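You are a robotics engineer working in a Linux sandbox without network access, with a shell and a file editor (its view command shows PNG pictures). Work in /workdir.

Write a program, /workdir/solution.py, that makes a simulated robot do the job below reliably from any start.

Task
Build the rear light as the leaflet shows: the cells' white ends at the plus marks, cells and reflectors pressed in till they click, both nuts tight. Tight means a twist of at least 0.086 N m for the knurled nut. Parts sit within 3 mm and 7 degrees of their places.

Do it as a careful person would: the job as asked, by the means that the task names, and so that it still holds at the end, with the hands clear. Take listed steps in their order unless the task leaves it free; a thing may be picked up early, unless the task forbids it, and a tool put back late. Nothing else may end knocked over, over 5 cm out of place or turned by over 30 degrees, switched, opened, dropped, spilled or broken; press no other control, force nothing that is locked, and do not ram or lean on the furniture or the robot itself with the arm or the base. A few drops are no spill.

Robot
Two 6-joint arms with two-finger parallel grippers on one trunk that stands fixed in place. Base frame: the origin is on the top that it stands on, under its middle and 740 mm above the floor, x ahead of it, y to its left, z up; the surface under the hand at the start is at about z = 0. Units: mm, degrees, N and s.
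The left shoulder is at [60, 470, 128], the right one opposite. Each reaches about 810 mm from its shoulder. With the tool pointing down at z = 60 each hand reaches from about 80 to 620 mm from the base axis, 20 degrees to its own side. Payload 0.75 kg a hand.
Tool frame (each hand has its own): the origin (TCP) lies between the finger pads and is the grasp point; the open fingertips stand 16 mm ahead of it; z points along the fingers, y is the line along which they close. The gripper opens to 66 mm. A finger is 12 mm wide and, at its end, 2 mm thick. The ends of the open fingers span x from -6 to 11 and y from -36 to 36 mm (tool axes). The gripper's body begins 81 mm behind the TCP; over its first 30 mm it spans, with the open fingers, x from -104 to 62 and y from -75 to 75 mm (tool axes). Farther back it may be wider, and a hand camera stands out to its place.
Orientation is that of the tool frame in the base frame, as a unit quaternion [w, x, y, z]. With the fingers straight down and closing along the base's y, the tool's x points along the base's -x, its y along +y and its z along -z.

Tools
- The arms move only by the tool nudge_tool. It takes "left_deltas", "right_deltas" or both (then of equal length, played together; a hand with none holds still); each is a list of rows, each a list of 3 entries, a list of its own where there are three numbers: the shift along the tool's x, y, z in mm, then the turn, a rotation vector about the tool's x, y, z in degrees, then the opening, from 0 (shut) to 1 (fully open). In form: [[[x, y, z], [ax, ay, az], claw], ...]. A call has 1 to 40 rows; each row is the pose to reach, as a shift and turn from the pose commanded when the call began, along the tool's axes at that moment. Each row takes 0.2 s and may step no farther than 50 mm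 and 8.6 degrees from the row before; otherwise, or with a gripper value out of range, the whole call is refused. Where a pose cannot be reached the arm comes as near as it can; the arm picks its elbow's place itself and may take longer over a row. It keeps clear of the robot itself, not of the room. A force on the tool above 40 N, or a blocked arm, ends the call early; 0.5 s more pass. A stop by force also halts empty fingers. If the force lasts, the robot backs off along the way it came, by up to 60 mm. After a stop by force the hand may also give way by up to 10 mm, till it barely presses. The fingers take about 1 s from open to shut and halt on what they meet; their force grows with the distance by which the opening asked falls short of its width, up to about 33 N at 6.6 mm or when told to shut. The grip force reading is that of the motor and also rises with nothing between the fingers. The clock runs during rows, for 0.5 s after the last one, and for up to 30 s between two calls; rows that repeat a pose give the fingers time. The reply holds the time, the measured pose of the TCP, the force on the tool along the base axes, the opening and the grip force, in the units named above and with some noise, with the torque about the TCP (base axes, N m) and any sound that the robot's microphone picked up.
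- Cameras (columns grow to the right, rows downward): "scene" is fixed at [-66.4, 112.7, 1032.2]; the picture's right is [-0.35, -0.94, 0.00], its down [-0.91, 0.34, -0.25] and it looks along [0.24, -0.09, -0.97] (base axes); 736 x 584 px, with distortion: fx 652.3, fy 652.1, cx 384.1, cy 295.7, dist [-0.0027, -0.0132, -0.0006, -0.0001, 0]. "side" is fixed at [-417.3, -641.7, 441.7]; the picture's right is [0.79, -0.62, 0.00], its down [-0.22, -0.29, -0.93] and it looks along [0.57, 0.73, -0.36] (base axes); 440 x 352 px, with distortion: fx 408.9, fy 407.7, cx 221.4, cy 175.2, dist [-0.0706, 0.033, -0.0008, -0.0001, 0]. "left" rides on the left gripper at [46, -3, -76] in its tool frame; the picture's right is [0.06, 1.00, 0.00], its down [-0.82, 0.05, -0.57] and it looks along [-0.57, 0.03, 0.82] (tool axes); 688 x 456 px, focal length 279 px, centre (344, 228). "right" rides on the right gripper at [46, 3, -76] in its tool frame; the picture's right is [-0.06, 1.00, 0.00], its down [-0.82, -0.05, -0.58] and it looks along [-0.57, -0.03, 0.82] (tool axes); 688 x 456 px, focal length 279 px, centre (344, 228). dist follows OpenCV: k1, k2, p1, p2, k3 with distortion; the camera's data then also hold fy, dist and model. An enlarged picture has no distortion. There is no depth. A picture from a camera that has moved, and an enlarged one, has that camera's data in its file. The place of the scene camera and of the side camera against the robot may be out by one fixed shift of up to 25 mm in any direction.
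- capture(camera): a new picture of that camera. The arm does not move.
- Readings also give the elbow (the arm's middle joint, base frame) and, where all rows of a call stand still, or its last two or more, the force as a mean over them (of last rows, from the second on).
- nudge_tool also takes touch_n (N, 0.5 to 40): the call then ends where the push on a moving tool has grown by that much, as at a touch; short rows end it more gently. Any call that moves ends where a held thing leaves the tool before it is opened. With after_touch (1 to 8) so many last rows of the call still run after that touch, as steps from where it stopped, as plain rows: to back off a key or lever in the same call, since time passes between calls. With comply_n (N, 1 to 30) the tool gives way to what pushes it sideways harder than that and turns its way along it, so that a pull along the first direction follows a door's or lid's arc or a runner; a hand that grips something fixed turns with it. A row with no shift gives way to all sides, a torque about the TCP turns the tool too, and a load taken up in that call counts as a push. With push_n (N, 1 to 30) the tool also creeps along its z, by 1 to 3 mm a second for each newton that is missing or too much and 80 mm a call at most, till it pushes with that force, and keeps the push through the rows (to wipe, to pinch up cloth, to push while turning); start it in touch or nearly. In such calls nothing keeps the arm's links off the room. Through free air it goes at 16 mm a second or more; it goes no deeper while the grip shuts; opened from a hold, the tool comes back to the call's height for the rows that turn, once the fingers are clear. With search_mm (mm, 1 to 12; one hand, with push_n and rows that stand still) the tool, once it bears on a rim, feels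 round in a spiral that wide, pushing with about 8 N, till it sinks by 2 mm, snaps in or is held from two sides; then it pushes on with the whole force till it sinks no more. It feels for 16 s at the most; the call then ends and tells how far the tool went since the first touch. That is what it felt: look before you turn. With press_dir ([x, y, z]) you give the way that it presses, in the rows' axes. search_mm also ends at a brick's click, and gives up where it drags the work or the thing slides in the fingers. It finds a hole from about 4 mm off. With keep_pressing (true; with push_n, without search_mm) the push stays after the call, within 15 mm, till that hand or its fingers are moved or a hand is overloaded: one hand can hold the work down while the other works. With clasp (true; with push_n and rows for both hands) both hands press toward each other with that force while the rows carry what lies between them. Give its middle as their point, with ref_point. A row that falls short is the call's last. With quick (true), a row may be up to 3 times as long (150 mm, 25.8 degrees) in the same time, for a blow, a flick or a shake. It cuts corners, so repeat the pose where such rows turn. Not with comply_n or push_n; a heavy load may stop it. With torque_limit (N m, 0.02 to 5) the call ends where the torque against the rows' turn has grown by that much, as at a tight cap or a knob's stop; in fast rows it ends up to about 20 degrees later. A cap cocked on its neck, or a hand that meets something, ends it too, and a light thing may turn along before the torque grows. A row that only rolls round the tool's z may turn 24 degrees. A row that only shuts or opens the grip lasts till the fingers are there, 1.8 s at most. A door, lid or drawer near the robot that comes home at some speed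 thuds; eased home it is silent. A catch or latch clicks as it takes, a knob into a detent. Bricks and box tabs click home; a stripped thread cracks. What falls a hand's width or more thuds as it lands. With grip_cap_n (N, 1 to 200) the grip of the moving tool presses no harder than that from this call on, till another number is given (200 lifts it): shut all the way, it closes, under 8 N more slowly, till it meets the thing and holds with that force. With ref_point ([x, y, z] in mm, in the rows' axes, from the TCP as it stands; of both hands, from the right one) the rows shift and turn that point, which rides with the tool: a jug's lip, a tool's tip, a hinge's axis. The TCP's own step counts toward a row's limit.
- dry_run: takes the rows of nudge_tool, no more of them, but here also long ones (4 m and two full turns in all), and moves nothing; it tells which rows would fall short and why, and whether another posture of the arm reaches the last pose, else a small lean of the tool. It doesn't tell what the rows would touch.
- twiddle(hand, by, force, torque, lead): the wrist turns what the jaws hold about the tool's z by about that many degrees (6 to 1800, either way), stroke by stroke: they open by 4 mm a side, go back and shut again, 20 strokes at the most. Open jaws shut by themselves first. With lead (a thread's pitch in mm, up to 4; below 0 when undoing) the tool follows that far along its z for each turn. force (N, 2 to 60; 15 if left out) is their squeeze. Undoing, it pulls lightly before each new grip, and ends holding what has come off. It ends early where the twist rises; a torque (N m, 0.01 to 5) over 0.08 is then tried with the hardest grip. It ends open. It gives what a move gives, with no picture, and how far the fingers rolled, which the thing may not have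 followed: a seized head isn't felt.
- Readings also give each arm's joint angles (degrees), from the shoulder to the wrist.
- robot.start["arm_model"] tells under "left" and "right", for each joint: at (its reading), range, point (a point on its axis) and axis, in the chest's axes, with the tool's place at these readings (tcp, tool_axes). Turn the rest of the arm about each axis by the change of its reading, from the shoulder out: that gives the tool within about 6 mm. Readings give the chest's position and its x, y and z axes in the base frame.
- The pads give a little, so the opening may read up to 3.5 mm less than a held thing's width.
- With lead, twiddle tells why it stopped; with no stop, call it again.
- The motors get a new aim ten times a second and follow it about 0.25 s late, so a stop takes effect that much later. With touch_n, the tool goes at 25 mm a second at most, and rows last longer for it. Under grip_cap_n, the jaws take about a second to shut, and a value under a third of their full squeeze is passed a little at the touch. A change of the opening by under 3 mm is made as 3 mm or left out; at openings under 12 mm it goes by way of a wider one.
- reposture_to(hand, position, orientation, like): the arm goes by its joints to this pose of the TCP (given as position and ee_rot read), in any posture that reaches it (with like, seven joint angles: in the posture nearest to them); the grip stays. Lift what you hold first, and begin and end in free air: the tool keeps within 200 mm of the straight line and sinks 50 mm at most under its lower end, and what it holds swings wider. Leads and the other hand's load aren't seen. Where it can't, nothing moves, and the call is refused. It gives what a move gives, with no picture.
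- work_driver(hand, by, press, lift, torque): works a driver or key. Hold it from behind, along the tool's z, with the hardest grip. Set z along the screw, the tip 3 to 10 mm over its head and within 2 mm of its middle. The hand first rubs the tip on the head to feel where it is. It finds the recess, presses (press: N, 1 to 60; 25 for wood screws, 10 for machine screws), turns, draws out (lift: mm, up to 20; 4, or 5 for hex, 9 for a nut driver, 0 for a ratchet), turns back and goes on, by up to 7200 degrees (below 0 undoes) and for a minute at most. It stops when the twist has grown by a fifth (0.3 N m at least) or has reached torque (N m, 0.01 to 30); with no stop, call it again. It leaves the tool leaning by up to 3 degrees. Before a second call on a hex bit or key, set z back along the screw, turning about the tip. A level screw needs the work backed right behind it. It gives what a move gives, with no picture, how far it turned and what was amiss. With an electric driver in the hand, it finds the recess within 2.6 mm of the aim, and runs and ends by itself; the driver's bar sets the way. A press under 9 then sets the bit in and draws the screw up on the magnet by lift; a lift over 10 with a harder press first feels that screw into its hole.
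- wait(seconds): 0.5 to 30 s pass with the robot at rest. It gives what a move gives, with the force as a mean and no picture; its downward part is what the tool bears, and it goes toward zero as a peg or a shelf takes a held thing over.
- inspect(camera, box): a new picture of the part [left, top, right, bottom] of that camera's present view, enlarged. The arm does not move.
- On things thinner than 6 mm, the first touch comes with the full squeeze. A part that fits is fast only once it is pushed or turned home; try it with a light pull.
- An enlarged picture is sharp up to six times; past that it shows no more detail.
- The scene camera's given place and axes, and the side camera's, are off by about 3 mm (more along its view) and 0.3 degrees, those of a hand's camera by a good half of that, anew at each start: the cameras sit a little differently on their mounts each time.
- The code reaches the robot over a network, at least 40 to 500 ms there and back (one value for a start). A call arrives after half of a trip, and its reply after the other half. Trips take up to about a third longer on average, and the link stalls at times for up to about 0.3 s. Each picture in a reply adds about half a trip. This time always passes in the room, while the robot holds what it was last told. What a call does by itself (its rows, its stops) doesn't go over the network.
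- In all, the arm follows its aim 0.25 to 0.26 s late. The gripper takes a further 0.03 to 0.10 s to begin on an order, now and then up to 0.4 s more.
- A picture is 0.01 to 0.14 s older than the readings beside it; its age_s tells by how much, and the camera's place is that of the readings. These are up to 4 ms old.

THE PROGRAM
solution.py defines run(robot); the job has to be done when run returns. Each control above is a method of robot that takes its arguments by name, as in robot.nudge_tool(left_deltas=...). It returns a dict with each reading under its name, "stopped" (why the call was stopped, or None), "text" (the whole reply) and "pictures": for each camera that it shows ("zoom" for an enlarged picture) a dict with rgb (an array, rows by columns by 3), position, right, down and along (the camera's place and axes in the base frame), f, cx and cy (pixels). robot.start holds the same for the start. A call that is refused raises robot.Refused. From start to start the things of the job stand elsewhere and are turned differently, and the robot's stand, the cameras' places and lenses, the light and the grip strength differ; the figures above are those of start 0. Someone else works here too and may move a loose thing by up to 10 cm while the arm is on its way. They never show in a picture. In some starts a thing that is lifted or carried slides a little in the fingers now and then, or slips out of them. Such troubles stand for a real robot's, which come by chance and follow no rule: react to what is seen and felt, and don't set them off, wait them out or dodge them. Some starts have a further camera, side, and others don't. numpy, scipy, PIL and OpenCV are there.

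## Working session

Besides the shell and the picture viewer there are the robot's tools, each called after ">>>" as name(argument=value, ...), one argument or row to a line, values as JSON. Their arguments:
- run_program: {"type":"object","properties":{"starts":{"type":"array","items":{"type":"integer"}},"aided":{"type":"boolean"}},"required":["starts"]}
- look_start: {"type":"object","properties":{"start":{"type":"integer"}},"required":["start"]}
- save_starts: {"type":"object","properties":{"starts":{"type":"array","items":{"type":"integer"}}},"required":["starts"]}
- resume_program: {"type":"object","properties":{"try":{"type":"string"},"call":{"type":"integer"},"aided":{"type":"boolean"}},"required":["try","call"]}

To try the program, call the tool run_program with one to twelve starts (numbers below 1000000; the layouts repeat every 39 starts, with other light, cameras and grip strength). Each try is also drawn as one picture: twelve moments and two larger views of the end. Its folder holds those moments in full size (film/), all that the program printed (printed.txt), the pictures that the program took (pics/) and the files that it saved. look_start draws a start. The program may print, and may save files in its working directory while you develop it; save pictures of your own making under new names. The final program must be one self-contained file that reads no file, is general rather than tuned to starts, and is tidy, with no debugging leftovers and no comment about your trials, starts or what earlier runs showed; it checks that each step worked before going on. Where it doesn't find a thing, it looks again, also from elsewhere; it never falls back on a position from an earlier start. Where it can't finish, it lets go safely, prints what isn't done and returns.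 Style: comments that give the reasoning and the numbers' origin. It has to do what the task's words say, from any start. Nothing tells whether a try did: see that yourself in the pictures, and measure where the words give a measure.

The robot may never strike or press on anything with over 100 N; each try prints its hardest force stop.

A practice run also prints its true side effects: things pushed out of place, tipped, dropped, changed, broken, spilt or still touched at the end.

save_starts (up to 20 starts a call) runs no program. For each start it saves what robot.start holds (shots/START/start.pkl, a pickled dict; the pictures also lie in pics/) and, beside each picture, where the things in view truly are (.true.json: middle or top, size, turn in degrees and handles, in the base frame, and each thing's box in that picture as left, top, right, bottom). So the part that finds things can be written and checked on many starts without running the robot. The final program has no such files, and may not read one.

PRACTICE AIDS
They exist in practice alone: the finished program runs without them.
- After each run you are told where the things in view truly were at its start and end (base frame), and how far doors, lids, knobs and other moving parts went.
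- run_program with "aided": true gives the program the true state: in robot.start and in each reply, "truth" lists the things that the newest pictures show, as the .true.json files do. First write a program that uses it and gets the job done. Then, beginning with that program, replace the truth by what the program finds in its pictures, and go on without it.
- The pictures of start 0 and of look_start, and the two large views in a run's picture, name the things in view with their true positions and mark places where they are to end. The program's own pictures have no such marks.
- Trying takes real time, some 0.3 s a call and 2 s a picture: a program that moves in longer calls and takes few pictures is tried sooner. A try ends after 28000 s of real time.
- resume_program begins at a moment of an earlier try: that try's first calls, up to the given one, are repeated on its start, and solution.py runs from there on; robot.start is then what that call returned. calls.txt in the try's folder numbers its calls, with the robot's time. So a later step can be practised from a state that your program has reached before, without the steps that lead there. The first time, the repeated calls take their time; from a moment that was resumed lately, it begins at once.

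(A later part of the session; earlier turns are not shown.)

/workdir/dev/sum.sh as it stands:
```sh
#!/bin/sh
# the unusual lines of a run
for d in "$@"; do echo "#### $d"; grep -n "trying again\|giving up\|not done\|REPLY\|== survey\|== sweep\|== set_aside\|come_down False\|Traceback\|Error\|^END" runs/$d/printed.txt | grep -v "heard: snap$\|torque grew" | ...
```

>>> run_program(
  starts=[40,42,44,46,48,49,50,52],
  aided=true,
)

```text
start 40: the program ran to its end; ended at 2881 s after 1495 calls; force stops 1, the hardest at 40 N; side effects: none; picture: runs/038_start40/film.png
truly, at the start (base frame, mm): diode board middle [103.0, 253.0, 7.0], turned 53.0 degrees; mirror cup middle [328.0, 351.0, 5.0], turned 179.0 degrees; light cover middle [293.0, -103.0, 11.0], turned -103.0 degrees; battery cell middle [369.0, 57.0, 7.0], turned -38.0 degrees; prism reflector middle [52.0, -264.0, 5.0], turned -22.0 degrees; knurled nut middle [69.0, -170.0, 6.0], turned 59.0 degrees; battery cell middle [101.0, 127.0, 7.0], turned 98.0 degrees; prism reflector middle [162.0, -319.0, 5.0], turned -176.0 degrees; knurled nut middle [126.0, -125.0, 6.0], turned -46.0 degrees; rear light leaflet middle [527.0, -7.0, 133.0], turned -90.0 degrees
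truly, at the end (base frame, mm): diode board middle [210.0, 9.0, 37.0], turned -90.0 degrees; mirror cup middle [210.0, 9.0, 44.0], turned 178.0 degrees; light cover middle [210.0, 9.0, 49.0], turned -90.0 degrees; battery cell middle [210.0, 48.0, 39.0], turned -90.0 degrees; prism reflector middle [210.0, 42.0, 62.0], turned 90.0 degrees; knurled nut middle [210.0, 71.0, 63.0], turned 0.0 degrees; battery cell middle [210.0, -28.0, 39.0], turned -90.0 degrees; prism reflector middle [210.0, -23.0, 62.0], turned 90.0 degrees; knurled nut middle [210.0, -51.0, 63.0], turned -77.0 degrees; rusty sprocket middle [300.0, 920.0, 6.0], turned -80.0 degrees; scrap tray middle [165.0, 900.0, 15.0], turned -90.0 degrees; carrier clip box middle [610.0, 500.0, 55.0], turned -88.0 degrees
-0.3  1.8  5.2] open 53.9
   [135] check_hand reflector share 1.00 n 58 strain 1.1 moved [ 0.16  1.02 -0.27  1.83  0.44  0.29]
   held right [ 1.16  0.12 19.75] lean 0 open 41.8
== put_in right reflector[214.  49.] | call 1450 t 2813.5 real 1930
   [136] check_hand reflector share 1.00 n 57 strain 0.6 moved [-0.13  0.09 -0.09 -0.54 -0.51 -0.17]
   [137] sight_holder holder share 0.97 n 30 strain 0.4 moved [ 0.05 -0.17 -0.07  0.02  0.01  0.01]
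   come_down True calls 10 miss [0.06 2.07 0.22]
   [138] check_hand reflector share 0.90 n 52 strain 0.4 moved [-0.1  -0.    0.43 -0.8  -0.06 -0.03]
   [139] check_cover cover share 0.90 n 70 strain 0.5 moved [-0.27  0.09  0.1  -0.01  0.01 -0.01]
      lower d 6.0 push 0: part [ 0.12 32.78 57.53] tilt [ 0.02 -1.14] yaw 179.8 F [0.2 3.7 7.2] open 41.8
      lower d 2.4 push 0: part [ 0.11 32.74 57.33] tilt [ 0.02 -1.14] yaw 179.7 F [ 2.6  8.9 11.2] open 41.8
      lower d 0.0 push 3: part [ 0.11 32.74 57.33] tilt [ 0.02 -1.14] yaw 179.7 F [1.  4.7 8.8] open 41.8
      lower d 0.0 push 6: part [ 0.19 32.6  57.29] tilt [-0.15 -1.07] yaw 179.8 F [-0.1 -2.   9.9] open 41.8
== make_fast reflector[214.  49.] | call 1474 t 2845.7 real 1968
== inspect_seat reflector[214.  49.] | call 1474 t 2845.7 real 1968
   [140] sight_holder holder share 0.98 n 51 strain 0.7 moved [ 0.22 -0.2  -0.04  0.02  0.01  0.02]
   [141] check_place reflector share 0.98 n 86 strain 1.2 moved [-0.06  0.46 -0.69  1.35 -0.33 -0.25]
   seat [  0.23  32.2   58.02  -0.01   1.3  179.65] offset [0.08 1.42 1.42] ([210.0, 42.0, 63.0], 90.0, 0)
== press_home reflector[214.  49.] | call 1478 t 2848.1 real 1971
   come_down True calls 2 miss [0.05 1.35 0.2 ]
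      lower d 6.0 push 0: tips [ 1.44 35.36 67.38] tilt [ 0.12 -0.05] yaw 73.4 F [-0.2  0.7  6.4] open 0.0
      lower d 6.0 push 0: tips [ 1.5  35.57 67.23] tilt [ 0.01 -0.42] yaw 73.3 F [ 2.2  9.4 15.7] open 0.0
      lower d 0.0 push 3: tips [ 1.4  35.57 67.23] tilt [ 0.01 -0.42] yaw 73.3 F [ 1.7  9.3 12.4] open 0.0
      lower d 0.0 push 6: tips [ 1.37 35.4  67.16] tilt [ 0.06 -0.25] yaw 73.3 F [ 0.8  6.6 14.3] open 0.0
      lower d 0.0 push 9: tips [ 1.44 35.44 67.19] tilt [ 0.12 -0.05] yaw 73.3 F [ -3.4 -11.2  12.7] open 0.0
      lower d 0.0 push 12: tips [ 1.41 35.47 67.14] tilt [-0.03 -0.24] yaw 73.3 F [ 3.   9.8 20.8] open 0.0
   t 2865.8 call 1490 REPLY heard: snap
      lower d 0.0 push 15: tips [ 0.79 35.25 66.14] tilt [ 0.02 -0.02] yaw 73.4 F [-1.2 -3.3 19.1] open 0.0
END calls 1495 real 1994

start 42: the program ran to its end; ended at 399 s after 222 calls; force stops 0; side effects: none; picture: runs/038_start42/film.png
truly, at the start (base frame, mm): diode board middle [346.0, 37.0, 7.0], turned -55.0 degrees; mirror cup middle [240.0, 216.0, 5.0], turned -175.0 degrees; light cover middle [384.0, -92.0, 11.0], turned -137.0 degrees; battery cell middle [298.0, 227.0, 13.0], turned -37.0 degrees; prism reflector middle [366.0, -208.0, 5.0], turned 69.0 degrees; knurled nut middle [71.0, -153.0, 6.0], turned -61.0 degrees; battery cell middle [386.0, 124.0, 7.0], turned -172.0 degrees; prism reflector middle [281.0, -327.0, 5.0], turned -87.0 degrees; knurled nut middle [81.0, -208.0, 6.0], turned -122.0 degrees; rear light leaflet middle [606.0, -26.0, 133.0], turned -90.0 degrees
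truly, at the end (base frame, mm): diode board middle [260.0, 11.0, 37.0], turned -90.0 degrees; mirror cup middle [259.0, 11.0, 44.0], turned -174.0 degrees; light cover middle [384.0, -92.0, 11.0], turned -137.0 degrees; battery cell middle [298.0, 227.0, 13.0], turned -37.0 degrees; prism reflector middle [366.0, -208.0, 5.0], turned 69.0 degrees; knurled nut middle [71.0, -153.0, 6.0], turned -61.0 degrees; battery cell middle [259.0, -28.0, 39.0], turned -90.0 degrees; prism reflector middle [281.0, -327.0, 5.0], turned -87.0 degrees; knurled nut middle [81.0, -208.0, 6.0], turned -122.0 degrees
[0.81 1.76 0.38]
      lower d 6.0 push 0: tips [  1.69 -41.45  48.42] tilt [0.19 0.38] yaw -68.5 F [ 0.2 -3.7  7.1] open 0.0
   t 285.5 call 187 REPLY heard: snap
      lower d 6.0 push 0: tips [  1.69 -42.43  46.11] tilt [0.14 0.75] yaw -68.5 F [ 3.1 -9.9 12.6] open 0.0
== step  | call 189 t 288.8 real 258
== take cell[295. 232.] | call 189 t 288.8 real 261
there is no way to take the cell; trying again
== recover  | call 189 t 288.8 real 265
== step  | call 192 t 299.5 real 270
== take cell[295. 232.] | call 192 t 299.5 real 273
there is no way to take the cell; trying again
== recover  | call 192 t 299.5 real 275
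== step  | call 195 t 309.0 real 280
== take cell[295. 232.] | call 195 t 309.0 real 282
there is no way to take the cell; trying again
== recover  | call 195 t 309.0 real 285
== step  | call 198 t 317.6 real 289
== take cell[295. 232.] | call 198 t 317.6 real 292
there is no way to take the cell; trying again
== recover  | call 198 t 317.6 real 294
== step  | call 201 t 326.5 real 298
== take cell[295. 232.] | call 201 t 326.5 real 301
there is no way to take the cell; trying again
== recover  | call 201 t 326.5 real 304
== step  | call 204 t 336.4 real 309
== take cell[295. 232.] | call 204 t 336.4 real 312
there is no way to take the cell; trying again
== recover  | call 204 t 336.4 real 315
== step  | call 207 t 345.8 real 318
== take cell[295. 232.] | call 207 t 345.8 real 321
there is no way to take the cell; trying again
== recover  | call 207 t 345.8 real 324
== step  | call 210 t 355.5 real 328
== take cell[295. 232.] | call 210 t 355.5 real 331
there is no way to take the cell; trying again
== recover  | call 210 t 355.5 real 335
== step  | call 213 t 365.1 real 339
== take cell[295. 232.] | call 213 t 365.1 real 343
there is no way to take the cell; trying again
== recover  | call 213 t 365.1 real 349
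== step  | call 216 t 374.7 real 353
== take cell[295. 232.] | call 216 t 374.7 real 356
there is no way to take the cell; trying again
== recover  | call 216 t 374.7 real 360
   t 384.1 call 219 REPLY left hand out of reach, approached as far as the arm can: row 7 (row 7: joint 5 at its end (1 is at the shoulder); short by 1.0 mm and 0.0 degrees)
== step  | call 219 t 384.1 real 364
== take cell[295. 232.] | call 219 t 384.1 real 366
giving up: there is no way to take the cell
not done: cell (1 of 2 fitted)
not done: cover (0 of 1 fitted)
not done: knurled nut (0 of 2 fitted)
not done: reflector (0 of 2 fitted)
END calls 222 real 375

start 44: the program ran to its end; ended at 1384 s after 761 calls; force stops 0; side effects: none; picture: runs/038_start44/film.png
truly, at the start (base frame, mm): diode board middle [61.0, -161.0, 7.0], turned -14.0 degrees; mirror cup middle [172.0, -18.0, 5.0], turned 110.0 degrees; light cover middle [371.0, -207.0, 11.0], turned -99.0 degrees; battery cell middle [334.0, 123.0, 12.0], turned -155.0 degrees; prism reflector middle [149.0, -309.0, 5.0], turned -176.0 degrees; knurled nut middle [77.0, -25.0, 6.0], turned 160.0 degrees; battery cell middle [381.0, -15.0, 7.0], turned -160.0 degrees; prism reflector middle [290.0, -336.0, 5.0], turned 132.0 degrees; knurled nut middle [196.0, -211.0, 6.0], turned -30.0 degrees; carrier clip box middle [660.0, 450.0, 55.0], turned -88.0 degrees; lens wipe box middle [660.0, 325.0, 38.0], turned -94.0 degrees
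truly, at the end (base frame, mm): diode board middle [260.0, -39.0, 37.0], turned -90.0 degrees; mirror cup middle [260.0, -39.0, 44.0], turned 110.0 degrees; light cover middle [260.0, -41.0, 49.0], turned -90.0 degrees; battery cell middle [261.0, -2.0, 39.0], turned -90.0 degrees; prism reflector middle [260.0, -73.0, 62.0], turned -90.0 degrees; knurled nut middle [260.0, -101.0, 63.0], turned 159.0 degrees; battery cell middle [259.0, -78.0, 40.0], turned -90.0 degrees; prism reflector middle [260.0, -8.0, 62.0], turned -90.0 degrees; knurled nut middle [260.0, 21.0, 63.0], turned -29.0 degrees; carrier clip box middle [660.0, 450.0, 55.0], turned -88.0 degrees
1 ] yaw -47.5 F [1.9 0.9 5.2] open 54.0
   [108] check_hand reflector share 1.00 n 59 strain 0.9 moved [ 0.11  0.83  0.35  1.81  0.11 -0.17]
   held right [ 1.28  0.05 19.86] lean 0 open 41.8
== put_in right reflector[261.  -8.] | call 718 t 1313.0 real 923
   [109] check_hand reflector share 0.98 n 58 strain 0.5 moved [-0.08  0.04  0.27 -0.97 -0.32 -0.05]
   [110] sight_holder holder share 1.00 n 28 strain 0.4 moved [ 0.07 -0.02 -0.14  0.02  0.    0.01]
   come_down True calls 9 miss [0.58 0.38 0.27]
   [111] check_hand reflector share 0.92 n 55 strain 0.3 moved [-0.07  0.01  0.28 -0.65  0.07 -0.01]
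   [112] check_cover cover share 0.93 n 71 strain 0.9 moved [ 0.13 -0.33  0.19 -0.02  0.05 -0.05]
      lower d 5.7 push 0: part [ 0.76 32.58 57.65] tilt [-0.18 -1.  ] yaw 179.7 F [0.3 3.3 9.9] open 41.8
      lower d 2.5 push 0: part [ 0.78 32.72 57.63] tilt [-0.2  -1.05] yaw 179.7 F [0.82 3.07 9.58] open 41.8
      lower d 0.0 push 3: part [ 0.68 32.72 57.54] tilt [-0.19 -1.04] yaw 179.7 F [-1.  -2.3  9.2] open 41.8
      lower d 0.0 push 6: part [ 0.68 32.62 57.44] tilt [-0.18 -1.02] yaw 179.7 F [ 2.1  7.3 14.8] open 41.8
== make_fast reflector[261.  -8.] | call 741 t 1348.1 real 951
== inspect_seat reflector[261.  -8.] | call 741 t 1348.1 real 951
   [113] sight_holder holder share 0.77 n 54 strain 0.6 moved [ 0.02  0.19 -0.11 -0.01 -0.01  0.02]
   [114] check_place reflector share 0.93 n 82 strain 0.4 moved [-0.2   0.31 -0.22  0.19 -0.1   0.12]
   seat [  0.22  32.21  57.59  -0.05   0.06 179.74] offset [0.19 0.9  0.26] ([260.0, -9.0, 63.0], -90.0, 0)
== press_home reflector[261.  -8.] | call 745 t 1350.7 real 954
   come_down True calls 2 miss [0.44 0.33 0.06]
      lower d 6.0 push 0: tips [ 1.33 35.63 67.33] tilt [-0.   -0.13] yaw 66.6 F [1.4 5.2 8.2] open 0.0
      lower d 6.0 push 0: tips [ 1.59 36.09 67.16] tilt [-0.14 -0.46] yaw 66.7 F [ 3.   7.8 15.5] open 0.0
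      lower d 0.0 push 3: tips [ 1.37 35.68 67.27] tilt [-0.1  -0.36] yaw 66.7 F [-1.9 -7.2  5.6] open 0.0
      lower d 0.0 push 6: tips [ 1.04 35.23 67.39] tilt [-0.04 -0.22] yaw 66.7 F [-2.5 -8.3  8.1] open 0.0
      lower d 0.0 push 9: tips [ 0.92 35.3  67.31] tilt [ 0.02 -0.1 ] yaw 66.7 F [-3.  -7.  12.8] open 0.0
      lower d 0.0 push 12: tips [ 0.93 35.39 67.31] tilt [ 0.01 -0.11] yaw 66.7 F [-0.3 -4.8 15.6] open 0.0
   t 1369.5 call 757 REPLY heard: snap
      lower d 0.0 push 15: tips [ 1.18 35.59 66.  ] tilt [-0.07 -0.08] yaw 66.6 F [-1.1 -6.3 16.9] open 0.0
END calls 761 real 975

start 46: the program ran to its end; ended at 1148 s after 680 calls; force stops 0; side effects: none; picture: runs/038_start46/film.png
truly, at the start (base frame, mm): diode board middle [226.0, 240.0, 7.0], turned 0.0 degrees; mirror cup middle [333.0, 154.0, 5.0], turned -150.0 degrees; light cover middle [313.0, -299.0, 11.0], turned -161.0 degrees; battery cell middle [471.0, 323.0, 7.0], turned 150.0 degrees; prism reflector middle [105.0, -319.0, 5.0], turned -64.0 degrees; knurled nut middle [199.0, -98.0, 6.0], turned 27.0 degrees; battery cell middle [439.0, 200.0, 7.0], turned 93.0 degrees; prism reflector middle [293.0, -433.0, 5.0], turned 76.0 degrees; knurled nut middle [356.0, -172.0, 6.0], turned 91.0 degrees; rear light leaflet middle [560.0, -46.0, 133.0], turned -83.0 degrees
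truly, at the end (base frame, mm): diode board middle [261.0, 60.0, 37.0], turned -90.0 degrees; mirror cup middle [261.0, 59.0, 44.0], turned -151.0 degrees; light cover middle [260.0, 59.0, 49.0], turned -90.0 degrees; battery cell middle [260.0, 22.0, 39.0], turned -90.0 degrees; prism reflector middle [260.0, 92.0, 62.0], turned 90.0 degrees; knurled nut middle [260.0, -1.0, 63.0], turned 56.0 degrees; battery cell middle [260.0, 98.0, 40.0], turned -90.0 degrees; prism reflector middle [260.0, 27.0, 62.0], turned 90.0 degrees; knurled nut middle [260.0, 121.0, 63.0], turned 151.0 degrees; carrier clip box middle [660.0, 550.0, 55.0], turned -88.0 degrees
ss [0.98 0.02 0.27]
      lower d 6.0 push 0: tips [-156.77 -377.06    8.61] tilt [-6.92 14.35] yaw 116.3 F [-1.2  0.4  5.3] open 53.9
      lower d 4.1 push 0: tips [-156.77 -377.69    4.39] tilt [-6.91 14.37] yaw 116.1 F [0.  0.4 5.1] open 53.9
   [94] check_hand reflector share 0.95 n 39 strain 0.4 moved [-0.02  0.13 -0.4   0.03 -0.16 -0.15]
   held right [-0.77 -0.01 19.58] lean 17 open 42.7
== put_in right reflector[256.  91.] | call 633 t 1059.9 real 755
   [95] check_hand reflector share 0.88 n 35 strain 0.2 moved [-0.05  0.02  0.1   0.14  0.02 -0.12]
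   [96] sight_holder holder share 0.96 n 117 strain 0.8 moved [ 0.12  0.07 -0.3  -0.04  0.05  0.  ]
   come_down True calls 14 miss [ 0.54 -2.18  0.41]
   [97] check_hand reflector share 0.88 n 43 strain 2.1 moved [ 0.07  0.25 -2.62 -3.64  0.05  0.26]
   [98] check_cover cover share 0.91 n 116 strain 1.2 moved [ 0.21  0.52 -0.15 -0.09  0.06 -0.07]
      lower d 5.8 push 0: part [ 0.59 32.75 60.14] tilt [0.57 3.37] yaw 179.9 F [ 2.4  4.2 13.3] open 42.7
      lower d 0.0 push 3: part [ 0.53 32.61 60.2 ] tilt [0.44 3.53] yaw 179.7 F [ -3.3 -10.1   5. ] open 42.7
      lower d 0.0 push 6: part [ 0.61 32.49 60.14] tilt [0.39 3.73] yaw 179.8 F [-1.9 -4.1  9.7] open 42.7
== make_fast reflector[256.  90.] | call 661 t 1104.7 real 788
== inspect_seat reflector[256.  90.] | call 661 t 1104.7 real 788
   [99] sight_holder holder share 0.97 n 145 strain 0.6 moved [ 0.06  0.22 -0.07 -0.04  0.03  0.01]
   [100] check_place reflector share 0.94 n 64 strain 2.2 moved [ 0.4  -0.02  2.52  0.35 -0.19  0.65]
   seat [  0.35  31.22  57.65   0.23  -0.35 179.42] offset [0.9  0.37 0.75] ([260.0, 92.0, 63.0], 89.0, 0)
== press_home reflector[256.  90.] | call 665 t 1107.5 real 790
   come_down True calls 2 miss [0.58 0.27 0.07]
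      lower d 6.0 push 0: tips [ 1.75 27.82 67.61] tilt [-0.01  0.06] yaw -62.5 F [ 1.6 -2.2 10.6] open 0.0
      lower d 6.0 push 0: tips [ 1.77 27.67 67.4 ] tilt [-0.1   0.25] yaw -62.3 F [-0.4  3.  15.5] open 0.0
      lower d 0.0 push 3: tips [ 1.76 27.8  67.51] tilt [-0.08  0.2 ] yaw -62.6 F [-3.2  4.6  7.9] open 0.0
      lower d 0.0 push 6: tips [ 1.66 27.8  67.51] tilt [-0.07  0.2 ] yaw -62.6 F [ 3.2 -3.4 15.3] open 0.0
      lower d 0.0 push 9: tips [ 1.66 27.8  67.41] tilt [-0.07  0.19] yaw -62.6 F [-1.8  3.6 14. ] open 0.0
   t 1135.6 call 676 REPLY heard: snap
      lower d 0.0 push 12: tips [ 1.54 28.23 66.34] tilt [-0.03  0.11] yaw -62.6 F [ 2.  -5.1 20.2] open 0.0
END calls 680 real 809

start 48: the program ran to its end; ended at 1083 s after 677 calls; force stops 0; side effects: none; picture: runs/038_start48/film.png
truly, at the start (base frame, mm): diode board middle [130.0, 279.0, 7.0], turned -180.0 degrees; mirror cup middle [246.0, 206.0, 5.0], turned -46.0 degrees; light cover middle [442.0, -248.0, 11.0], turned 164.0 degrees; battery cell middle [459.0, 327.0, 7.0], turned 150.0 degrees; prism reflector middle [175.0, -199.0, 5.0], turned 26.0 degrees; knurled nut middle [311.0, -64.0, 6.0], turned 112.0 degrees; battery cell middle [379.0, 208.0, 7.0], turned 9.0 degrees; prism reflector middle [256.0, -345.0, 5.0], turned 62.0 degrees; knurled nut middle [352.0, -108.0, 6.0], turned -52.0 degrees; rear light leaflet middle [579.0, 39.0, 133.0], turned -98.0 degrees
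truly, at the end (base frame, mm): diode board middle [260.0, 60.0, 37.0], turned -90.0 degrees; mirror cup middle [260.0, 59.0, 44.0], turned -46.0 degrees; light cover middle [260.0, 59.0, 49.0], turned -90.0 degrees; battery cell middle [260.0, 22.0, 39.0], turned -90.0 degrees; prism reflector middle [260.0, 92.0, 62.0], turned 90.0 degrees; knurled nut middle [260.0, -1.0, 63.0], turned 131.0 degrees; battery cell middle [260.0, 98.0, 40.0], turned -90.0 degrees; prism reflector middle [260.0, 27.0, 62.0], turned 90.0 degrees; knurled nut middle [260.0, 121.0, 63.0], turned 4.0 degrees; carrier clip box middle [660.0, 550.0, 55.0], turned -88.0 degrees; scrap tray middle [215.0, 950.0, 15.0], turned -90.0 degrees; rusty sprocket middle [350.0, 970.0, 6.0], turned -80.0 degrees
5.5 F [0.5 2.  5.1] open 54.0
      lower d 4.2 push 0: tips [ -83.06 -256.18    6.67] tilt [-13.85  -6.86] yaw 25.4 F [0.4 2.2 4.9] open 54.0
   [93] check_hand reflector share 1.00 n 58 strain 0.5 moved [ 0.02  0.06 -0.74  0.95  0.03  0.13]
   held right [ 4.    0.04 20.19] lean 15 open 42.8
== put_in right reflector[254.  99.] | call 641 t 1020.3 real 747
   [94] check_hand reflector share 0.98 n 57 strain 1.1 moved [-0.05 -0.88  0.33  3.54 -0.11 -0.15]
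   [95] sight_holder holder share 1.00 n 25 strain 0.4 moved [-0.13  0.09 -0.06 -0.   -0.02 -0.01]
   come_down True calls 2 miss [ 0.16 -1.65  0.42]
   [96] check_hand reflector share 0.91 n 52 strain 0.1 moved [ 0.01  0.    0.13  0.01  0.08 -0.03]
   [97] check_cover cover share 0.94 n 72 strain 0.9 moved [-0.58  0.03 -0.03  0.    0.01 -0.01]
      lower d 3.2 push 0: part [-0.53 32.68 58.3 ] tilt [ 0.38 -0.02] yaw -179.7 F [-1.  -0.4  7.5] open 42.8
      lower d 0.0 push 3: part [-0.37 32.56 58.22] tilt [0.18 0.05] yaw -179.6 F [-0.9 -0.5  7.5] open 42.8
      lower d 0.0 push 6: part [-0.05 31.9  58.34] tilt [-0.07  0.32] yaw -179.7 F [-3.1 -5.6  9.6] open 42.8
== make_fast reflector[254.  99.] | call 656 t 1040.2 real 763
== inspect_seat reflector[254.  99.] | call 656 t 1040.2 real 763
   [98] sight_holder holder share 0.92 n 45 strain 0.4 moved [-0.05 -0.02 -0.18  0.02 -0.02  0.01]
   [99] check_place reflector share 0.94 n 83 strain 0.4 moved [ 0.02 -0.31  0.26  0.25 -0.   -0.2 ]
   seat [  -0.23   32.59   57.74    0.01    0.14 -179.82] offset [0.04 0.78 0.32] ([260.0, 92.0, 63.0], 90.0, 0)
== press_home reflector[254.  99.] | call 660 t 1042.0 real 765
   come_down True calls 2 miss [0.25 0.07 0.49]
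      lower d 6.0 push 0: tips [ 1.23 29.12 67.33] tilt [0.07 0.07] yaw -63.2 F [ 2.2 -3.4 11.6] open 0.0
      lower d 6.0 push 0: tips [ 1.22 29.16 67.21] tilt [-0.03  0.27] yaw -63.2 F [-0.7  2.8 15.1] open 0.0
      lower d 0.0 push 3: tips [ 1.05 29.39 67.3 ] tilt [0.06 0.09] yaw -63.2 F [-3.6  6.9  8.1] open 0.0
      lower d 0.0 push 6: tips [ 0.94 29.53 67.31] tilt [0.1  0.03] yaw -63.2 F [ 1.3 -0.4 13. ] open 0.0
      lower d 0.0 push 9: tips [ 0.93 29.44 67.12] tilt [0.1  0.03] yaw -63.2 F [-4.4  5.9 14. ] open 0.0
      lower d 0.0 push 12: tips [ 1.12 29.35 67.03] tilt [0.09 0.04] yaw -63.2 F [ 1.6 -4.6 21.3] open 0.0
   t 1070.5 call 673 REPLY heard: snap
      lower d 0.0 push 15: tips [ 0.81 29.49 66.04] tilt [ 0.16 -0.08] yaw -63.2 F [-1.   1.9 20.7] open 0.0
END calls 677 real 784

start 49: the program ran to its end; ended at 1627 s after 954 calls; force stops 1, the hardest at 40 N; side effects: none; picture: runs/038_start49/film.png
truly, at the start (base frame, mm): diode board middle [129.0, 127.0, 7.0], turned 61.0 degrees; mirror cup middle [162.0, 14.0, 5.0], turned -103.0 degrees; light cover middle [391.0, -287.0, 11.0], turned 175.0 degrees; battery cell middle [538.0, 184.0, 7.0], turned 119.0 degrees; prism reflector middle [24.0, -132.0, 5.0], turned -94.0 degrees; knurled nut middle [396.0, -122.0, 6.0], turned 126.0 degrees; battery cell middle [277.0, 248.0, 7.0], turned -134.0 degrees; prism reflector middle [103.0, -220.0, 5.0], turned -10.0 degrees; knurled nut middle [308.0, -168.0, 6.0], turned -132.0 degrees; rear light leaflet middle [629.0, -78.0, 133.0], turned -89.0 degrees
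truly, at the end (base frame, mm): diode board middle [310.0, 9.0, 37.0], turned -89.0 degrees; mirror cup middle [309.0, 9.0, 44.0], turned -102.0 degrees; light cover middle [310.0, 9.0, 49.0], turned -90.0 degrees; battery cell middle [309.0, -28.0, 40.0], turned 94.0 degrees; prism reflector middle [310.0, 42.0, 62.0], turned -90.0 degrees; knurled nut middle [310.0, 71.0, 62.0], turned 150.0 degrees; battery cell middle [311.0, 48.0, 40.0], turned -90.0 degrees; prism reflector middle [310.0, -23.0, 62.0], turned -90.0 degrees; knurled nut middle [310.0, -51.0, 63.0], turned -115.0 degrees
1.1 -3.2  1.6] open 54.0
   [119] check_hand reflector share 1.00 n 58 strain 0.6 moved [-0.04 -0.4  -0.72  0.74 -0.34  0.01]
   held right [ 2.5   0.   18.51] lean 8 open 42.9
== put_in right reflector[309.  46.] | call 898 t 1524.1 real 1030
   [120] check_hand reflector share 0.97 n 56 strain 0.4 moved [-0.    0.   -0.28  0.34  0.35  0.06]
   [121] sight_holder holder share 1.00 n 23 strain 0.2 moved [ 0.05  0.05 -0.05 -0.   -0.    0.01]
   come_down True calls 16 miss [0.49 1.08 0.4 ]
   [122] check_hand reflector share 0.97 n 56 strain 0.7 moved [-0.1   0.02  0.22 -0.33 -0.66 -0.15]
   [123] check_cover cover share 0.88 n 72 strain 0.6 moved [-0.23 -0.21 -0.04 -0.04  0.01  0.  ]
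      lower d 6.0 push 0: part [ 0.11 32.57 57.84] tilt [-0.55 -0.15] yaw -0.1 F [ 5.8  9.9 11.7] open 42.9
      lower d 2.6 push 0: part [ 0.12 32.57 57.93] tilt [-0.56 -0.16] yaw -0.1 F [ 3.6  5.4 10.6] open 42.9
      lower d 0.0 push 3: part [-0.06 32.14 57.93] tilt [-0.58 -0.02] yaw -0.1 F [ -6.2 -10.5   5.3] open 42.9
      lower d 0.0 push 6: part [-0.3  31.78 57.57] tilt [-0.75  0.22] yaw -0.1 F [ -5.8 -10.3   9.5] open 42.9
== make_fast reflector[309.  46.] | call 928 t 1570.5 real 1078
== inspect_seat reflector[309.  46.] | call 928 t 1570.5 real 1078
   [124] sight_holder holder share 0.91 n 48 strain 0.4 moved [ 0.08  0.12 -0.03 -0.01 -0.01  0.02]
   [125] check_place reflector share 0.99 n 87 strain 0.5 moved [ 0.35  0.34 -0.04 -0.15 -0.05  0.03]
   seat [-0.51 32.45 57.62  0.1  -0.09 -0.15] offset [0.41 0.87 0.15] ([310.0, 41.0, 63.0], -90.0, 0)
== press_home reflector[309.  46.] | call 932 t 1573.0 real 1082
   come_down True calls 8 miss [0.85 1.61 0.23]
      lower d 6.0 push 0: tips [ 1.46 30.35 68.  ] tilt [-0.03  0.21] yaw -59.5 F [ 0.8 -1.6  4.2] open 0.0
      lower d 6.0 push 0: tips [ 1.88 30.14 67.48] tilt [-0.19  0.46] yaw -59.5 F [ 3.  -4.7 14.6] open 0.0
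      lower d 0.0 push 3: tips [ 1.88 30.14 67.48] tilt [-0.19  0.46] yaw -59.5 F [-1.3  1.3 10.7] open 0.0
      lower d 0.0 push 6: tips [ 1.77 30.37 67.48] tilt [-0.15  0.39] yaw -59.5 F [-3.3  5.3  9.2] open 0.0
      lower d 0.0 push 9: tips [ 1.83 30.44 67.52] tilt [-0.1   0.31] yaw -59.5 F [ 0.2 -0.2 15. ] open 0.0
      lower d 0.0 push 12: tips [ 1.85 30.43 67.41] tilt [-0.05  0.21] yaw -59.5 F [-0.4  1.6 17.9] open 0.0
   t 1613.3 call 950 REPLY heard: snap
      lower d 0.0 push 15: tips [ 1.63 30.24 66.42] tilt [-0.07  0.27] yaw -59.5 F [-2.8  3.5 18.4] open 0.0
END calls 954 real 1120

start 50: the program ran to its end; ended at 1064 s after 724 calls; force stops 0; side effects: none; picture: runs/038_start50/film.png
truly, at the start (base frame, mm): diode board middle [162.0, 50.0, 7.0], turned -178.0 degrees; mirror cup middle [210.0, 261.0, 5.0], turned 95.0 degrees; light cover middle [394.0, -218.0, 11.0], turned 29.0 degrees; battery cell middle [261.0, 178.0, 7.0], turned 28.0 degrees; prism reflector middle [211.0, -178.0, 5.0], turned -22.0 degrees; knurled nut middle [159.0, -53.0, 6.0], turned 17.0 degrees; battery cell middle [358.0, 172.0, 12.0], turned -152.0 degrees; prism reflector middle [177.0, -378.0, 5.0], turned -172.0 degrees; knurled nut middle [208.0, -233.0, 6.0], turned 152.0 degrees; rear light leaflet middle [627.0, -67.0, 133.0], turned -80.0 degrees
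truly, at the end (base frame, mm): diode board middle [310.0, 9.0, 37.0], turned -90.0 degrees; mirror cup middle [310.0, 9.0, 44.0], turned 111.0 degrees; light cover middle [309.0, 9.0, 49.0], turned 90.0 degrees; battery cell middle [310.0, -28.0, 39.0], turned -91.0 degrees; prism reflector middle [309.0, -23.0, 62.0], turned 90.0 degrees; knurled nut middle [310.0, 71.0, 63.0], turned -1.0 degrees; battery cell middle [310.0, 48.0, 39.0], turned -90.0 degrees; prism reflector middle [309.0, 42.0, 62.0], turned 90.0 degrees; knurled nut middle [310.0, -51.0, 63.0], turned 109.0 degrees
 990.4 real 706
   [94] check_hand reflector share 0.95 n 58 strain 0.3 moved [-0.05  0.04 -0.06 -0.13 -0.24 -0.06]
   [95] sight_holder holder share 0.94 n 74 strain 1.2 moved [-0.07 -0.07  0.46  0.03  0.02 -0.01]
   come_down True calls 5 miss [0.47 0.62 0.34]
   [96] check_hand reflector share 0.98 n 59 strain 0.1 moved [ 0.    0.    0.05 -0.12 -0.03 -0.03]
   [97] check_cover cover share 0.83 n 110 strain 1.2 moved [-0.04  0.53  0.18 -0.14  0.03 -0.02]
   come_down True calls 5 miss [0.29 0.04 0.21]
   [98] check_hand reflector share 0.98 n 59 strain 0.1 moved [-0.01  0.01 -0.01 -0.09 -0.03  0.01]
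   [99] check_cover cover share 0.78 n 107 strain 0.7 moved [ 0.01  0.16  0.21 -0.08  0.01  0.04]
      lower d 5.5 push 0: part [-0.2  32.23 57.59] tilt [-0.05 -0.23] yaw -0.0 F [2.4 7.  8.6] open 42.8
      lower d 2.3 push 0: part [-0.3  32.23 57.59] tilt [-0.05 -0.22] yaw -0.0 F [3.15 6.89 8.12] open 42.8
      lower d 0.0 push 3: part [-0.42 31.9  57.59] tilt [-0.   -0.14] yaw -0.0 F [-2.2 -4.9  3.9] open 42.8
      lower d 0.0 push 6: part [-0.42 31.9  57.49] tilt [-0.   -0.14] yaw -0.0 F [ 6.  10.4 13.4] open 42.8
== make_fast reflector[312.  46.] | call 704 t 1019.2 real 734
== inspect_seat reflector[312.  46.] | call 704 t 1019.2 real 734
   [100] sight_holder holder share 0.85 n 88 strain 1.6 moved [-0.06 -0.47  0.48  0.04 -0.   -0.  ]
   [101] check_place reflector share 0.97 n 66 strain 1.2 moved [-0.07  0.81 -1.12  0.39 -0.15  0.05]
   seat [-0.59 31.31 57.44  0.07 -0.16 -0.09] offset [0.81 0.69 0.31] ([309.0, 42.0, 63.0], 90.0, 0)
== press_home reflector[312.  46.] | call 708 t 1021.7 real 736
   come_down True calls 2 miss [0.63 0.61 0.48]
      lower d 6.0 push 0: tips [ 1.71 28.13 67.68] tilt [ 0.26 -0.25] yaw -59.3 F [ 0.6 -2.4  8.8] open 0.0
      lower d 6.0 push 0: tips [ 1.85 28.09 67.6 ] tilt [ 0.2  -0.15] yaw -59.2 F [ 1.4 -4.3 16.2] open 0.0
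      lower d 0.0 push 3: tips [ 1.83 28.21 67.59] tilt [ 0.19 -0.15] yaw -59.2 F [ 3.  -6.2 12.6] open 0.0
      lower d 0.0 push 6: tips [ 1.86 28.17 67.59] tilt [ 0.17 -0.11] yaw -59.3 F [-1.4  1.8 12.4] open 0.0
      lower d 0.0 push 9: tips [ 1.84 28.31 67.61] tilt [ 0.16 -0.09] yaw -59.0 F [ 0.3 -1.8 16.7] open 0.0
      lower d 0.0 push 12: tips [ 1.84 28.4  67.6 ] tilt [ 0.16 -0.11] yaw -58.9 F [-0.9  1.5 17.9] open 0.0
   t 1050.9 call 720 REPLY heard: snap
      lower d 0.0 push 15: tips [ 1.84 28.5  67.5 ] tilt [ 0.17 -0.13] yaw -58.9 F [ 0.5 -1.6 22.3] open 0.0
END calls 724 real 758

start 52: the program ran to its end; ended at 1149 s after 1000 calls; force stops 0; side effects: none; picture: runs/038_start52/film.png
truly, at the start (base frame, mm): diode board middle [412.0, 325.0, 7.0], turned -75.0 degrees; mirror cup middle [206.0, 263.0, 5.0], turned 20.0 degrees; light cover middle [357.0, -239.0, 11.0], turned -118.0 degrees; battery cell middle [181.0, 189.0, 7.0], turned -50.0 degrees; prism reflector middle [178.0, -193.0, 5.0], turned 133.0 degrees; knurled nut middle [257.0, -77.0, 6.0], turned -17.0 degrees; battery cell middle [274.0, 195.0, 7.0], turned -140.0 degrees; prism reflector middle [239.0, -292.0, 5.0], turned -10.0 degrees; knurled nut middle [123.0, -113.0, 6.0], turned 136.0 degrees; rear light leaflet middle [574.0, -47.0, 133.0], turned -90.0 degrees
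truly, at the end (base frame, mm): diode board middle [261.0, 60.0, 37.0], turned -90.0 degrees; mirror cup middle [261.0, 60.0, 44.0], turned 21.0 degrees; light cover middle [260.0, 61.0, 49.0], turned -90.0 degrees; battery cell middle [260.0, 98.0, 39.0], turned -90.0 degrees; prism reflector middle [260.0, 28.0, 62.0], turned -90.0 degrees; knurled nut middle [260.0, -1.0, 63.0], turned -15.0 degrees; battery cell middle [260.0, 22.0, 39.0], turned -90.0 degrees; prism reflector middle [259.0, 93.0, 62.0], turned 90.0 degrees; knurled nut middle [260.0, 121.0, 63.0], turned 155.0 degrees; carrier clip box middle [660.0, 550.0, 55.0], turned -88.0 degrees
[1.1 1.5 6.6] open 54.0
      lower d 3.4 push 0: tips [ -17.25 -352.21    6.47] tilt [-15.92   3.27] yaw -9.8 F [0.7 1.8 5.1] open 54.0
   [94] check_hand reflector share 1.00 n 59 strain 0.8 moved [ 0.09  0.76  0.38  0.42 -0.43  0.17]
   held right [ 4.34  0.03 21.04] lean 16 open 42.8
== put_in right reflector[270.  95.] | call 946 t 1060.4 real 808
   [95] check_hand reflector share 0.98 n 58 strain 0.3 moved [ 0.   -0.02 -0.06 -0.07  0.31  0.05]
   [96] sight_holder holder share 1.00 n 25 strain 0.5 moved [-0.2   0.08 -0.05 -0.   -0.03 -0.01]
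   come_down True calls 17 miss [ 0.45 -1.25  0.2 ]
   [97] check_hand reflector share 0.95 n 56 strain 0.4 moved [-0.09  0.03 -0.01 -0.02 -0.36 -0.13]
   [98] check_cover cover share 0.89 n 68 strain 1.0 moved [-0.25 -0.44  0.    0.    0.05 -0.05]
      lower d 4.4 push 0: part [-0.15 33.94 58.28] tilt [-0.14 -0.07] yaw 179.6 F [2.5 2.7 7.6] open 42.8
      lower d 0.0 push 3: part [-0.18 33.86 58.19] tilt [-0.07 -0.08] yaw 179.7 F [ 3.   6.1 10.1] open 42.8
      lower d 0.0 push 6: part [-0.26 33.7  58.18] tilt [-0.14  0.  ] yaw 179.8 F [ 1.1  2.  10.5] open 42.8
== make_fast reflector[270.  95.] | call 976 t 1102.2 real 840
== inspect_seat reflector[270.  95.] | call 976 t 1102.2 real 840
   [99] sight_holder holder share 0.91 n 43 strain 2.0 moved [ 0.6  -0.6  -0.01  0.07  0.06  0.06]
   [100] check_place reflector share 0.93 n 82 strain 1.2 moved [-0.06  0.59  1.05 -0.21 -0.27 -0.19]
   seat [ -0.35  34.52  57.75   0.06  -0.17 179.99] offset [1.   0.79 0.3 ] ([259.0, 93.0, 63.0], 90.0, 0)
== press_home reflector[270.  95.] | call 980 t 1104.8 real 843
   come_down True calls 5 miss [ 0.88 -0.2   0.17]
      lower d 6.0 push 0: tips [ 2.14 31.69 67.73] tilt [-0.23  0.1 ] yaw -60.9 F [ 0.8 -1.8 11. ] open 0.0
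      lower d 6.0 push 0: tips [ 2.35 31.7  67.66] tilt [-0.25  0.2 ] yaw -60.9 F [-0.2 -0.3 17.5] open 0.0
      lower d 0.0 push 3: tips [ 2.25 31.7  67.75] tilt [-0.25  0.2 ] yaw -60.9 F [ 2.2 -4.8 11.5] open 0.0
      lower d 0.0 push 6: tips [ 2.09 31.97 67.74] tilt [-0.07  0.04] yaw -60.9 F [-2.7  6.7 10. ] open 0.0
      lower d 0.0 push 9: tips [ 2.09 31.97 67.64] tilt [-0.07  0.03] yaw -61.0 F [ 1.9 -3.4 17. ] open 0.0
      lower d 0.0 push 12: tips [ 2.2  31.84 67.64] tilt [-0.1   0.09] yaw -61.0 F [ 0.6 -0.9 19.2] open 0.0
   t 1136.7 call 996 REPLY heard: snap
      lower d 0.0 push 15: tips [ 1.96 32.15 66.82] tilt [ 0.04 -0.  ] yaw -60.9 F [ 0.7 -0.9 19.7] open 0.0
END calls 1000 real 864
```

```bash
cd /workdir && dev/sum.sh 038_start40 038_start44 038_start46 038_start48 038_start49 038_start50 038_start52
```

```text
#### 038_start40
1:== survey  | call 6 t 17.2 real 7
134:   t 462.6 call 284 REPLY stopped in row 8 (right hand): the held thing left the tool; the commanded pose is now the measured one
135:stopped in row 8 (right hand): the held thing left the tool; the commanded pose is now the measured one; trying again
138:== survey  | call 288 t 468.3 real 355
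160:the cover does not go in; trying again
173:the cover does not go in; trying again
261:   t 919.5 call 580 REPLY stopped in row 5 (right hand): the held thing left the tool; the commanded pose is now the measured one
262:stopped in row 5 (right hand): the held thing left the tool; the commanded pose is now the measured one; trying again
265:== survey  | call 584 t 924.8 real 661
267:== sweep knurled nut | call 601 t 937.2 real 682
276:   t 1135.9 call 674 REPLY stopped in row 8 (left hand): the held thing left the tool; the commanded pose is now the measured one
277:stopped in row 8 (left hand): the held thing left the tool; the commanded pose is now the measured one; trying again
280:== survey  | call 678 t 1141.3 real 779
282:== sweep knurled nut | call 694 t 1150.9 real 796
291:   t 1351.2 call 769 REPLY stopped in row 8 (left hand): the held thing left the tool; the commanded pose is now the measured one
292:stopped in row 8 (left hand): the held thing left the tool; the commanded pose is now the measured one; trying again
295:== survey  | call 773 t 1356.9 real 890
297:== sweep knurled nut | call 789 t 1367.4 real 906
306:   t 1567.8 call 862 REPLY stopped in row 8 (left hand): the held thing left the tool; the commanded pose is now the measured one
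307:stopped in row 8 (left hand): the held thing left the tool; the commanded pose is now the measured one; trying again
310:== survey  | call 866 t 1573.7 real 1014
312:== sweep knurled nut | call 882 t 1583.9 real 1032
321:   t 1784.4 call 955 REPLY stopped in row 8 (left hand): the held thing left the tool; the commanded pose is now the measured one
322:stopped in row 8 (left hand): the held thing left the tool; the commanded pose is now the measured one; trying again
325:== survey  | call 959 t 1790.5 real 1163
327:== sweep knurled nut | call 975 t 1800.7 real 1185
336:   t 2002.4 call 1050 REPLY stopped in row 8 (left hand): the held thing left the tool; the commanded pose is now the measured one
337:stopped in row 8 (left hand): the held thing left the tool; the commanded pose is now the measured one; trying again
340:== survey  | call 1054 t 2008.3 real 1316
342:== sweep knurled nut | call 1070 t 2018.3 real 1336
351:   t 2220.9 call 1144 REPLY stopped in row 8 (left hand): the held thing left the tool; the commanded pose is now the measured one
352:stopped in row 8 (left hand): the held thing left the tool; the commanded pose is now the measured one; trying again
355:== survey  | call 1148 t 2226.8 real 1467
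357:== sweep knurled nut | call 1164 t 2236.9 real 1489
419:   t 2679.7 call 1353 REPLY stopped in row 1 (right hand): the force on the tool passed its limit at 40 N (the readings are from after the stop); the commanded pose is now the measured o
420:stopped in row 1 (right hand): the force on the tool passed its limit at 40 N (the readings are from after the stop); the commanded pose is now the measured one; trying again
423:== survey  | call 1356 t 2683.7 real 1814
490:END calls 1495 real 1994
#### 038_start44
1:== survey  | call 6 t 13.0 real 6
123:the cell does not lie in its place; trying again
393:END calls 761 real 975
#### 038_start46
1:== survey  | call 6 t 16.9 real 7
137:   come_down False calls 23 miss [ 1.31 -5.38  0.37]
154:the knurled nut is not where it was seen; trying again
157:== survey  | call 302 t 482.6 real 367
328:END calls 680 real 809
#### 038_start48
1:== survey  | call 6 t 15.8 real 7
141:   come_down False calls 28 miss [ 1.16 -1.48  0.22]
225:   come_down False calls 20 miss [ 0.06 -5.89  0.07]
330:END calls 677 real 784
#### 038_start49
1:== survey  | call 6 t 16.4 real 7
106:the fingers did not shut on the cell; trying again
109:== survey  | call 254 t 439.9 real 336
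163:   t 594.9 call 360 REPLY stopped in row 3 (left hand): the force on the tool passed its limit at 40 N (the readings are from after the stop); the commanded pose is now the measured one
164:stopped in row 3 (left hand): the force on the tool passed its limit at 40 N (the readings are from after the stop); the commanded pose is now the measured one; trying again
172:the cell does not click; trying again
221:the cover does not go in; trying again
234:the cover does not go in; trying again
247:the cover does not go in; trying again
260:the cover does not go in; trying again
456:END calls 954 real 1120
#### 038_start50
1:== survey  | call 6 t 15.2 real 6
330:END calls 724 real 758
#### 038_start52
1:== survey  | call 6 t 16.1 real 7
225:   come_down False calls 24 miss [ 1.04 -3.95  0.44]
252:   t 914.6 call 840 REPLY stopped in row 22 (left hand): the held thing left the tool; the commanded pose is now the measured one
253:stopped in row 22 (left hand): the held thing left the tool; the commanded pose is now the measured one; trying again
341:END calls 1000 real 864
```

```bash
cd /workdir && sed -n 90,215p runs/038_start49/printed.txt | grep -v "lower d" | cut -c1-220
```

```text
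== inspect_seat cell[309.  52.] | call 222 t 379.9 real 300
   [36] sight_holder holder share 0.97 n 237 strain 0.5 moved [ 0.12 -0.03 -0.04  0.05 -0.01  0.02]
   [37] check_place cell share 1.00 n 96 strain 1.3 moved [0.13 1.26 0.41 0.34 0.01 0.02]
   seat [  0.74  38.25  40.96   0.35 -11.93   0.06] offset [1.16 1.66 0.35] ([311.0, 48.0, 41.0], -90.0, 10)
== press_home cell[309.  52.] | call 227 t 383.3 real 303
   come_down True calls 2 miss [ 0.41 -0.83  0.56]
   t 395.2 call 233 REPLY heard: snap
== step  | call 235 t 398.8 real 311
== take cell[537. 188.] | call 235 t 398.8 real 314
   [38] measure cell share 1.00 n 107 strain 0.7 moved [-1.66  0.52  1.13 -1.17  0.11 -0.3 ]
   [39] measure cell share 0.88 n 94 strain 0.5 moved [-0.07 -0.37  1.37 -0.96  0.27 -0.49]
   come_down True calls 5 miss [0.82 0.87 0.25]
the fingers did not shut on the cell; trying again
== recover  | call 251 t 435.1 real 334
== step  | call 254 t 439.9 real 336
== survey  | call 254 t 439.9 real 336
    [('holder', [309.0, 14.0, 0.0], 1.0), ('leaflet', [534.0, -75.0, 0.0], 0.83), ('tray', [369.0, 233.0, 0.0], 0.8), ('diode bo', [310.0, 13.0, 31.0], 0.76), ('mirror c', [309.0, 13.0, 39.0], 0.88), ('cell', [309.0, 52.
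== take cell[506. 263.] | call 269 t 448.5 real 360
   [40] measure cell share 0.97 n 104 strain 0.8 moved [ 0.51 -1.51  0.09 -0.34 -1.03  1.45]
   [41] measure cell share 0.98 n 105 strain 0.1 moved [ 0.03  0.05 -0.23  0.23  0.2  -0.26]
   come_down True calls 4 miss [0.39 1.93 0.36]
   [42] check_hand cell share 0.85 n 64 strain 0.5 moved [ 0.11  0.01 -0.4  -0.01 -0.13  0.29]
   held left [ 2.25  0.1  10.73] lean 1 open 12.8
== put_in left cell[309. -24.] | call 284 t 485.9 real 377
   [43] check_hand cell share 0.99 n 74 strain 0.2 moved [-0.05  0.01 -0.04  0.08  0.1  -0.07]
   [44] sight_holder holder share 0.95 n 121 strain 0.7 moved [ 0.    0.28  0.05 -0.02  0.05 -0.01]
   come_down True calls 15 miss [0.39 1.25 0.11]
   [45] check_hand cell share 0.99 n 75 strain 0.1 moved [ 0.02  0.02 -0.05  0.2  -0.01  0.13]
== make_fast cell[309. -24.] | call 312 t 528.3 real 403
== inspect_seat cell[309. -24.] | call 312 t 528.3 real 403
   [46] sight_holder holder share 0.93 n 196 strain 1.3 moved [ 0.02  0.42 -0.3  -0.02  0.04 -0.02]
   [47] check_place cell share 1.00 n 107 strain 1.1 moved [-0.07  0.25 -1.16  0.62  0.11 -0.08]
   seat [ -0.98 -37.83  45.59   0.63  11.9   -0.  ] offset [0.61 6.29 0.64] ([309.0, -28.0, 45.0], 88.0, 115)
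== press_home cell[309. -24.] | call 317 t 531.9 real 406
   come_down True calls 3 miss [0.68 0.16 0.5 ]
== inspect_seat cell[309. -24.] | call 335 t 563.2 real 423
   [48] sight_holder holder share 0.91 n 164 strain 0.9 moved [ 0.01  0.34 -0.17  0.02 -0.04  0.01]
   [49] check_place cell share 0.63 n 67 strain 1.7 moved [ 0.55 -0.62  1.48 -0.17  1.23 -1.18]
   seat [ -0.34 -37.82  43.95  -0.1   11.88   1.66] offset [0.19 4.65 1.68] ([309.0, -28.0, 42.0], 72.0, 112)
== press_home cell[309. -24.] | call 341 t 568.4 real 426
   come_down True calls 4 miss [ 0.42 -1.36  0.28]
   t 594.9 call 360 REPLY stopped in row 3 (left hand): the force on the tool passed its limit at 40 N (the readings are from after the stop); the commanded pose is now the measured one
stopped in row 3 (left hand): the force on the tool passed its limit at 40 N (the readings are from after the stop); the commanded pose is now the measured one; trying again
== recover  | call 360 t 594.9 real 440
== step  | call 363 t 599.8 real 443
== make_fast cell[309. -24.] | call 363 t 599.8 real 443
== inspect_seat cell[309. -24.] | call 363 t 599.8 real 443
   [50] sight_holder holder share 0.94 n 161 strain 0.9 moved [ 0.25  0.13 -0.24  0.02 -0.02  0.03]
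   [51] check_place cell share 0.73 n 78 strain 2.4 moved [-0.31 -1.18  2.36  0.69 -0.84 -1.02]
   seat [ -0.33 -38.3   41.25   1.27  11.91   2.  ] offset [0.31 1.95 2.64] ([309.0, -28.0, 42.0], 72.0, 112)
the cell does not click; trying again
== recover  | call 368 t 603.4 real 446
== step  | call 371 t 608.7 real 447
== take cell[309. -24.] | call 371 t 608.7 real 451
   [52] measure cell share 1.00 n 104 strain 0.6 moved [ 0.26  0.1  -0.31  4.67 -0.62  0.44]
   [53] measure cell share 0.99 n 105 strain 0.2 moved [ 0.12  0.17 -0.08  1.38 -0.02 -0.07]
   come_down True calls 6 miss [ 0.29 -0.68  0.21]
   [54] check_hand cell share 0.99 n 75 strain 0.2 moved [-0.03 -0.2  -0.16  0.52 -0.06 -0.04]
   held right [ 2.6  -0.01  9.49] lean 14 open 12.8
== put_in right cell[309. -24.] | call 390 t 657.6 real 478
   [55] check_hand cell share 0.88 n 66 strain 0.1 moved [-0.01  0.01  0.01  0.16 -0.02 -0.  ]
   [56] sight_holder holder share 0.93 n 114 strain 0.8 moved [ 0.08  0.26 -0.09 -0.03  0.03 -0.03]
   come_down True calls 7 miss [0.32 0.21 0.15]
   [57] check_hand cell share 0.93 n 71 strain 0.1 moved [ 0.01 -0.   -0.01 -0.1  -0.03 -0.02]
   t 683.1 call 408 REPLY heard: snap
== make_fast cell[309. -24.] | call 411 t 688.7 real 496
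== inspect_seat cell[309. -24.] | call 411 t 688.7 real 496
   [58] sight_holder holder share 0.86 n 173 strain 0.8 moved [ 0.11  0.02 -0.26  0.05  0.05 -0.02]
   [59] check_place cell share 0.97 n 91 strain 0.8 moved [ 0.22 -0.16 -0.79 -0.03  0.   -0.  ]
   seat [ -1.   -37.67  40.16  -0.02   0.01   0.01] offset [0.68 0.86 0.02] ([309.0, -28.0, 40.0], 90.0, 111)
== step  | call 416 t 692.9 real 499
== take cover[ 390. -283.] | call 416 t 692.9 real 499
   [60] measure cover share 0.81 n 147 strain 0.5 moved [-0.63 -0.64  0.07  0.11  0.08 -0.14]
   [61] measure cover share 0.83 n 151 strain 0.3 moved [-0.03 -0.    0.29  0.04 -0.02 -0.04]
   come_down True calls 3 miss [0.48 1.39 0.22]
   [62] check_hand cover share 0.84 n 143 strain 0.5 moved [-0.11 -0.36  0.59  0.06 -0.02 -0.05]
   held right [ 1.15 -0.11 18.83] lean 0 open 57.0
== put_in right cover[309.  14.] | call 433 t 717.3 real 512
   [63] check_hand cover share 0.86 n 146 strain 0.1 moved [ 0.01  0.    0.09  0.01  0.03 -0.03]
   [64] sight_holder holder share 0.00 n 0 strain 0.0 moved [0. 0. 0. 0. 0. 0.]
   come_down True calls 13 miss [ 0.36 -0.38  0.12]
   [65] check_hand cover share 0.87 n 148 strain 0.1 moved [ 0.   -0.   -0.16  0.05  0.08  0.04]
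```

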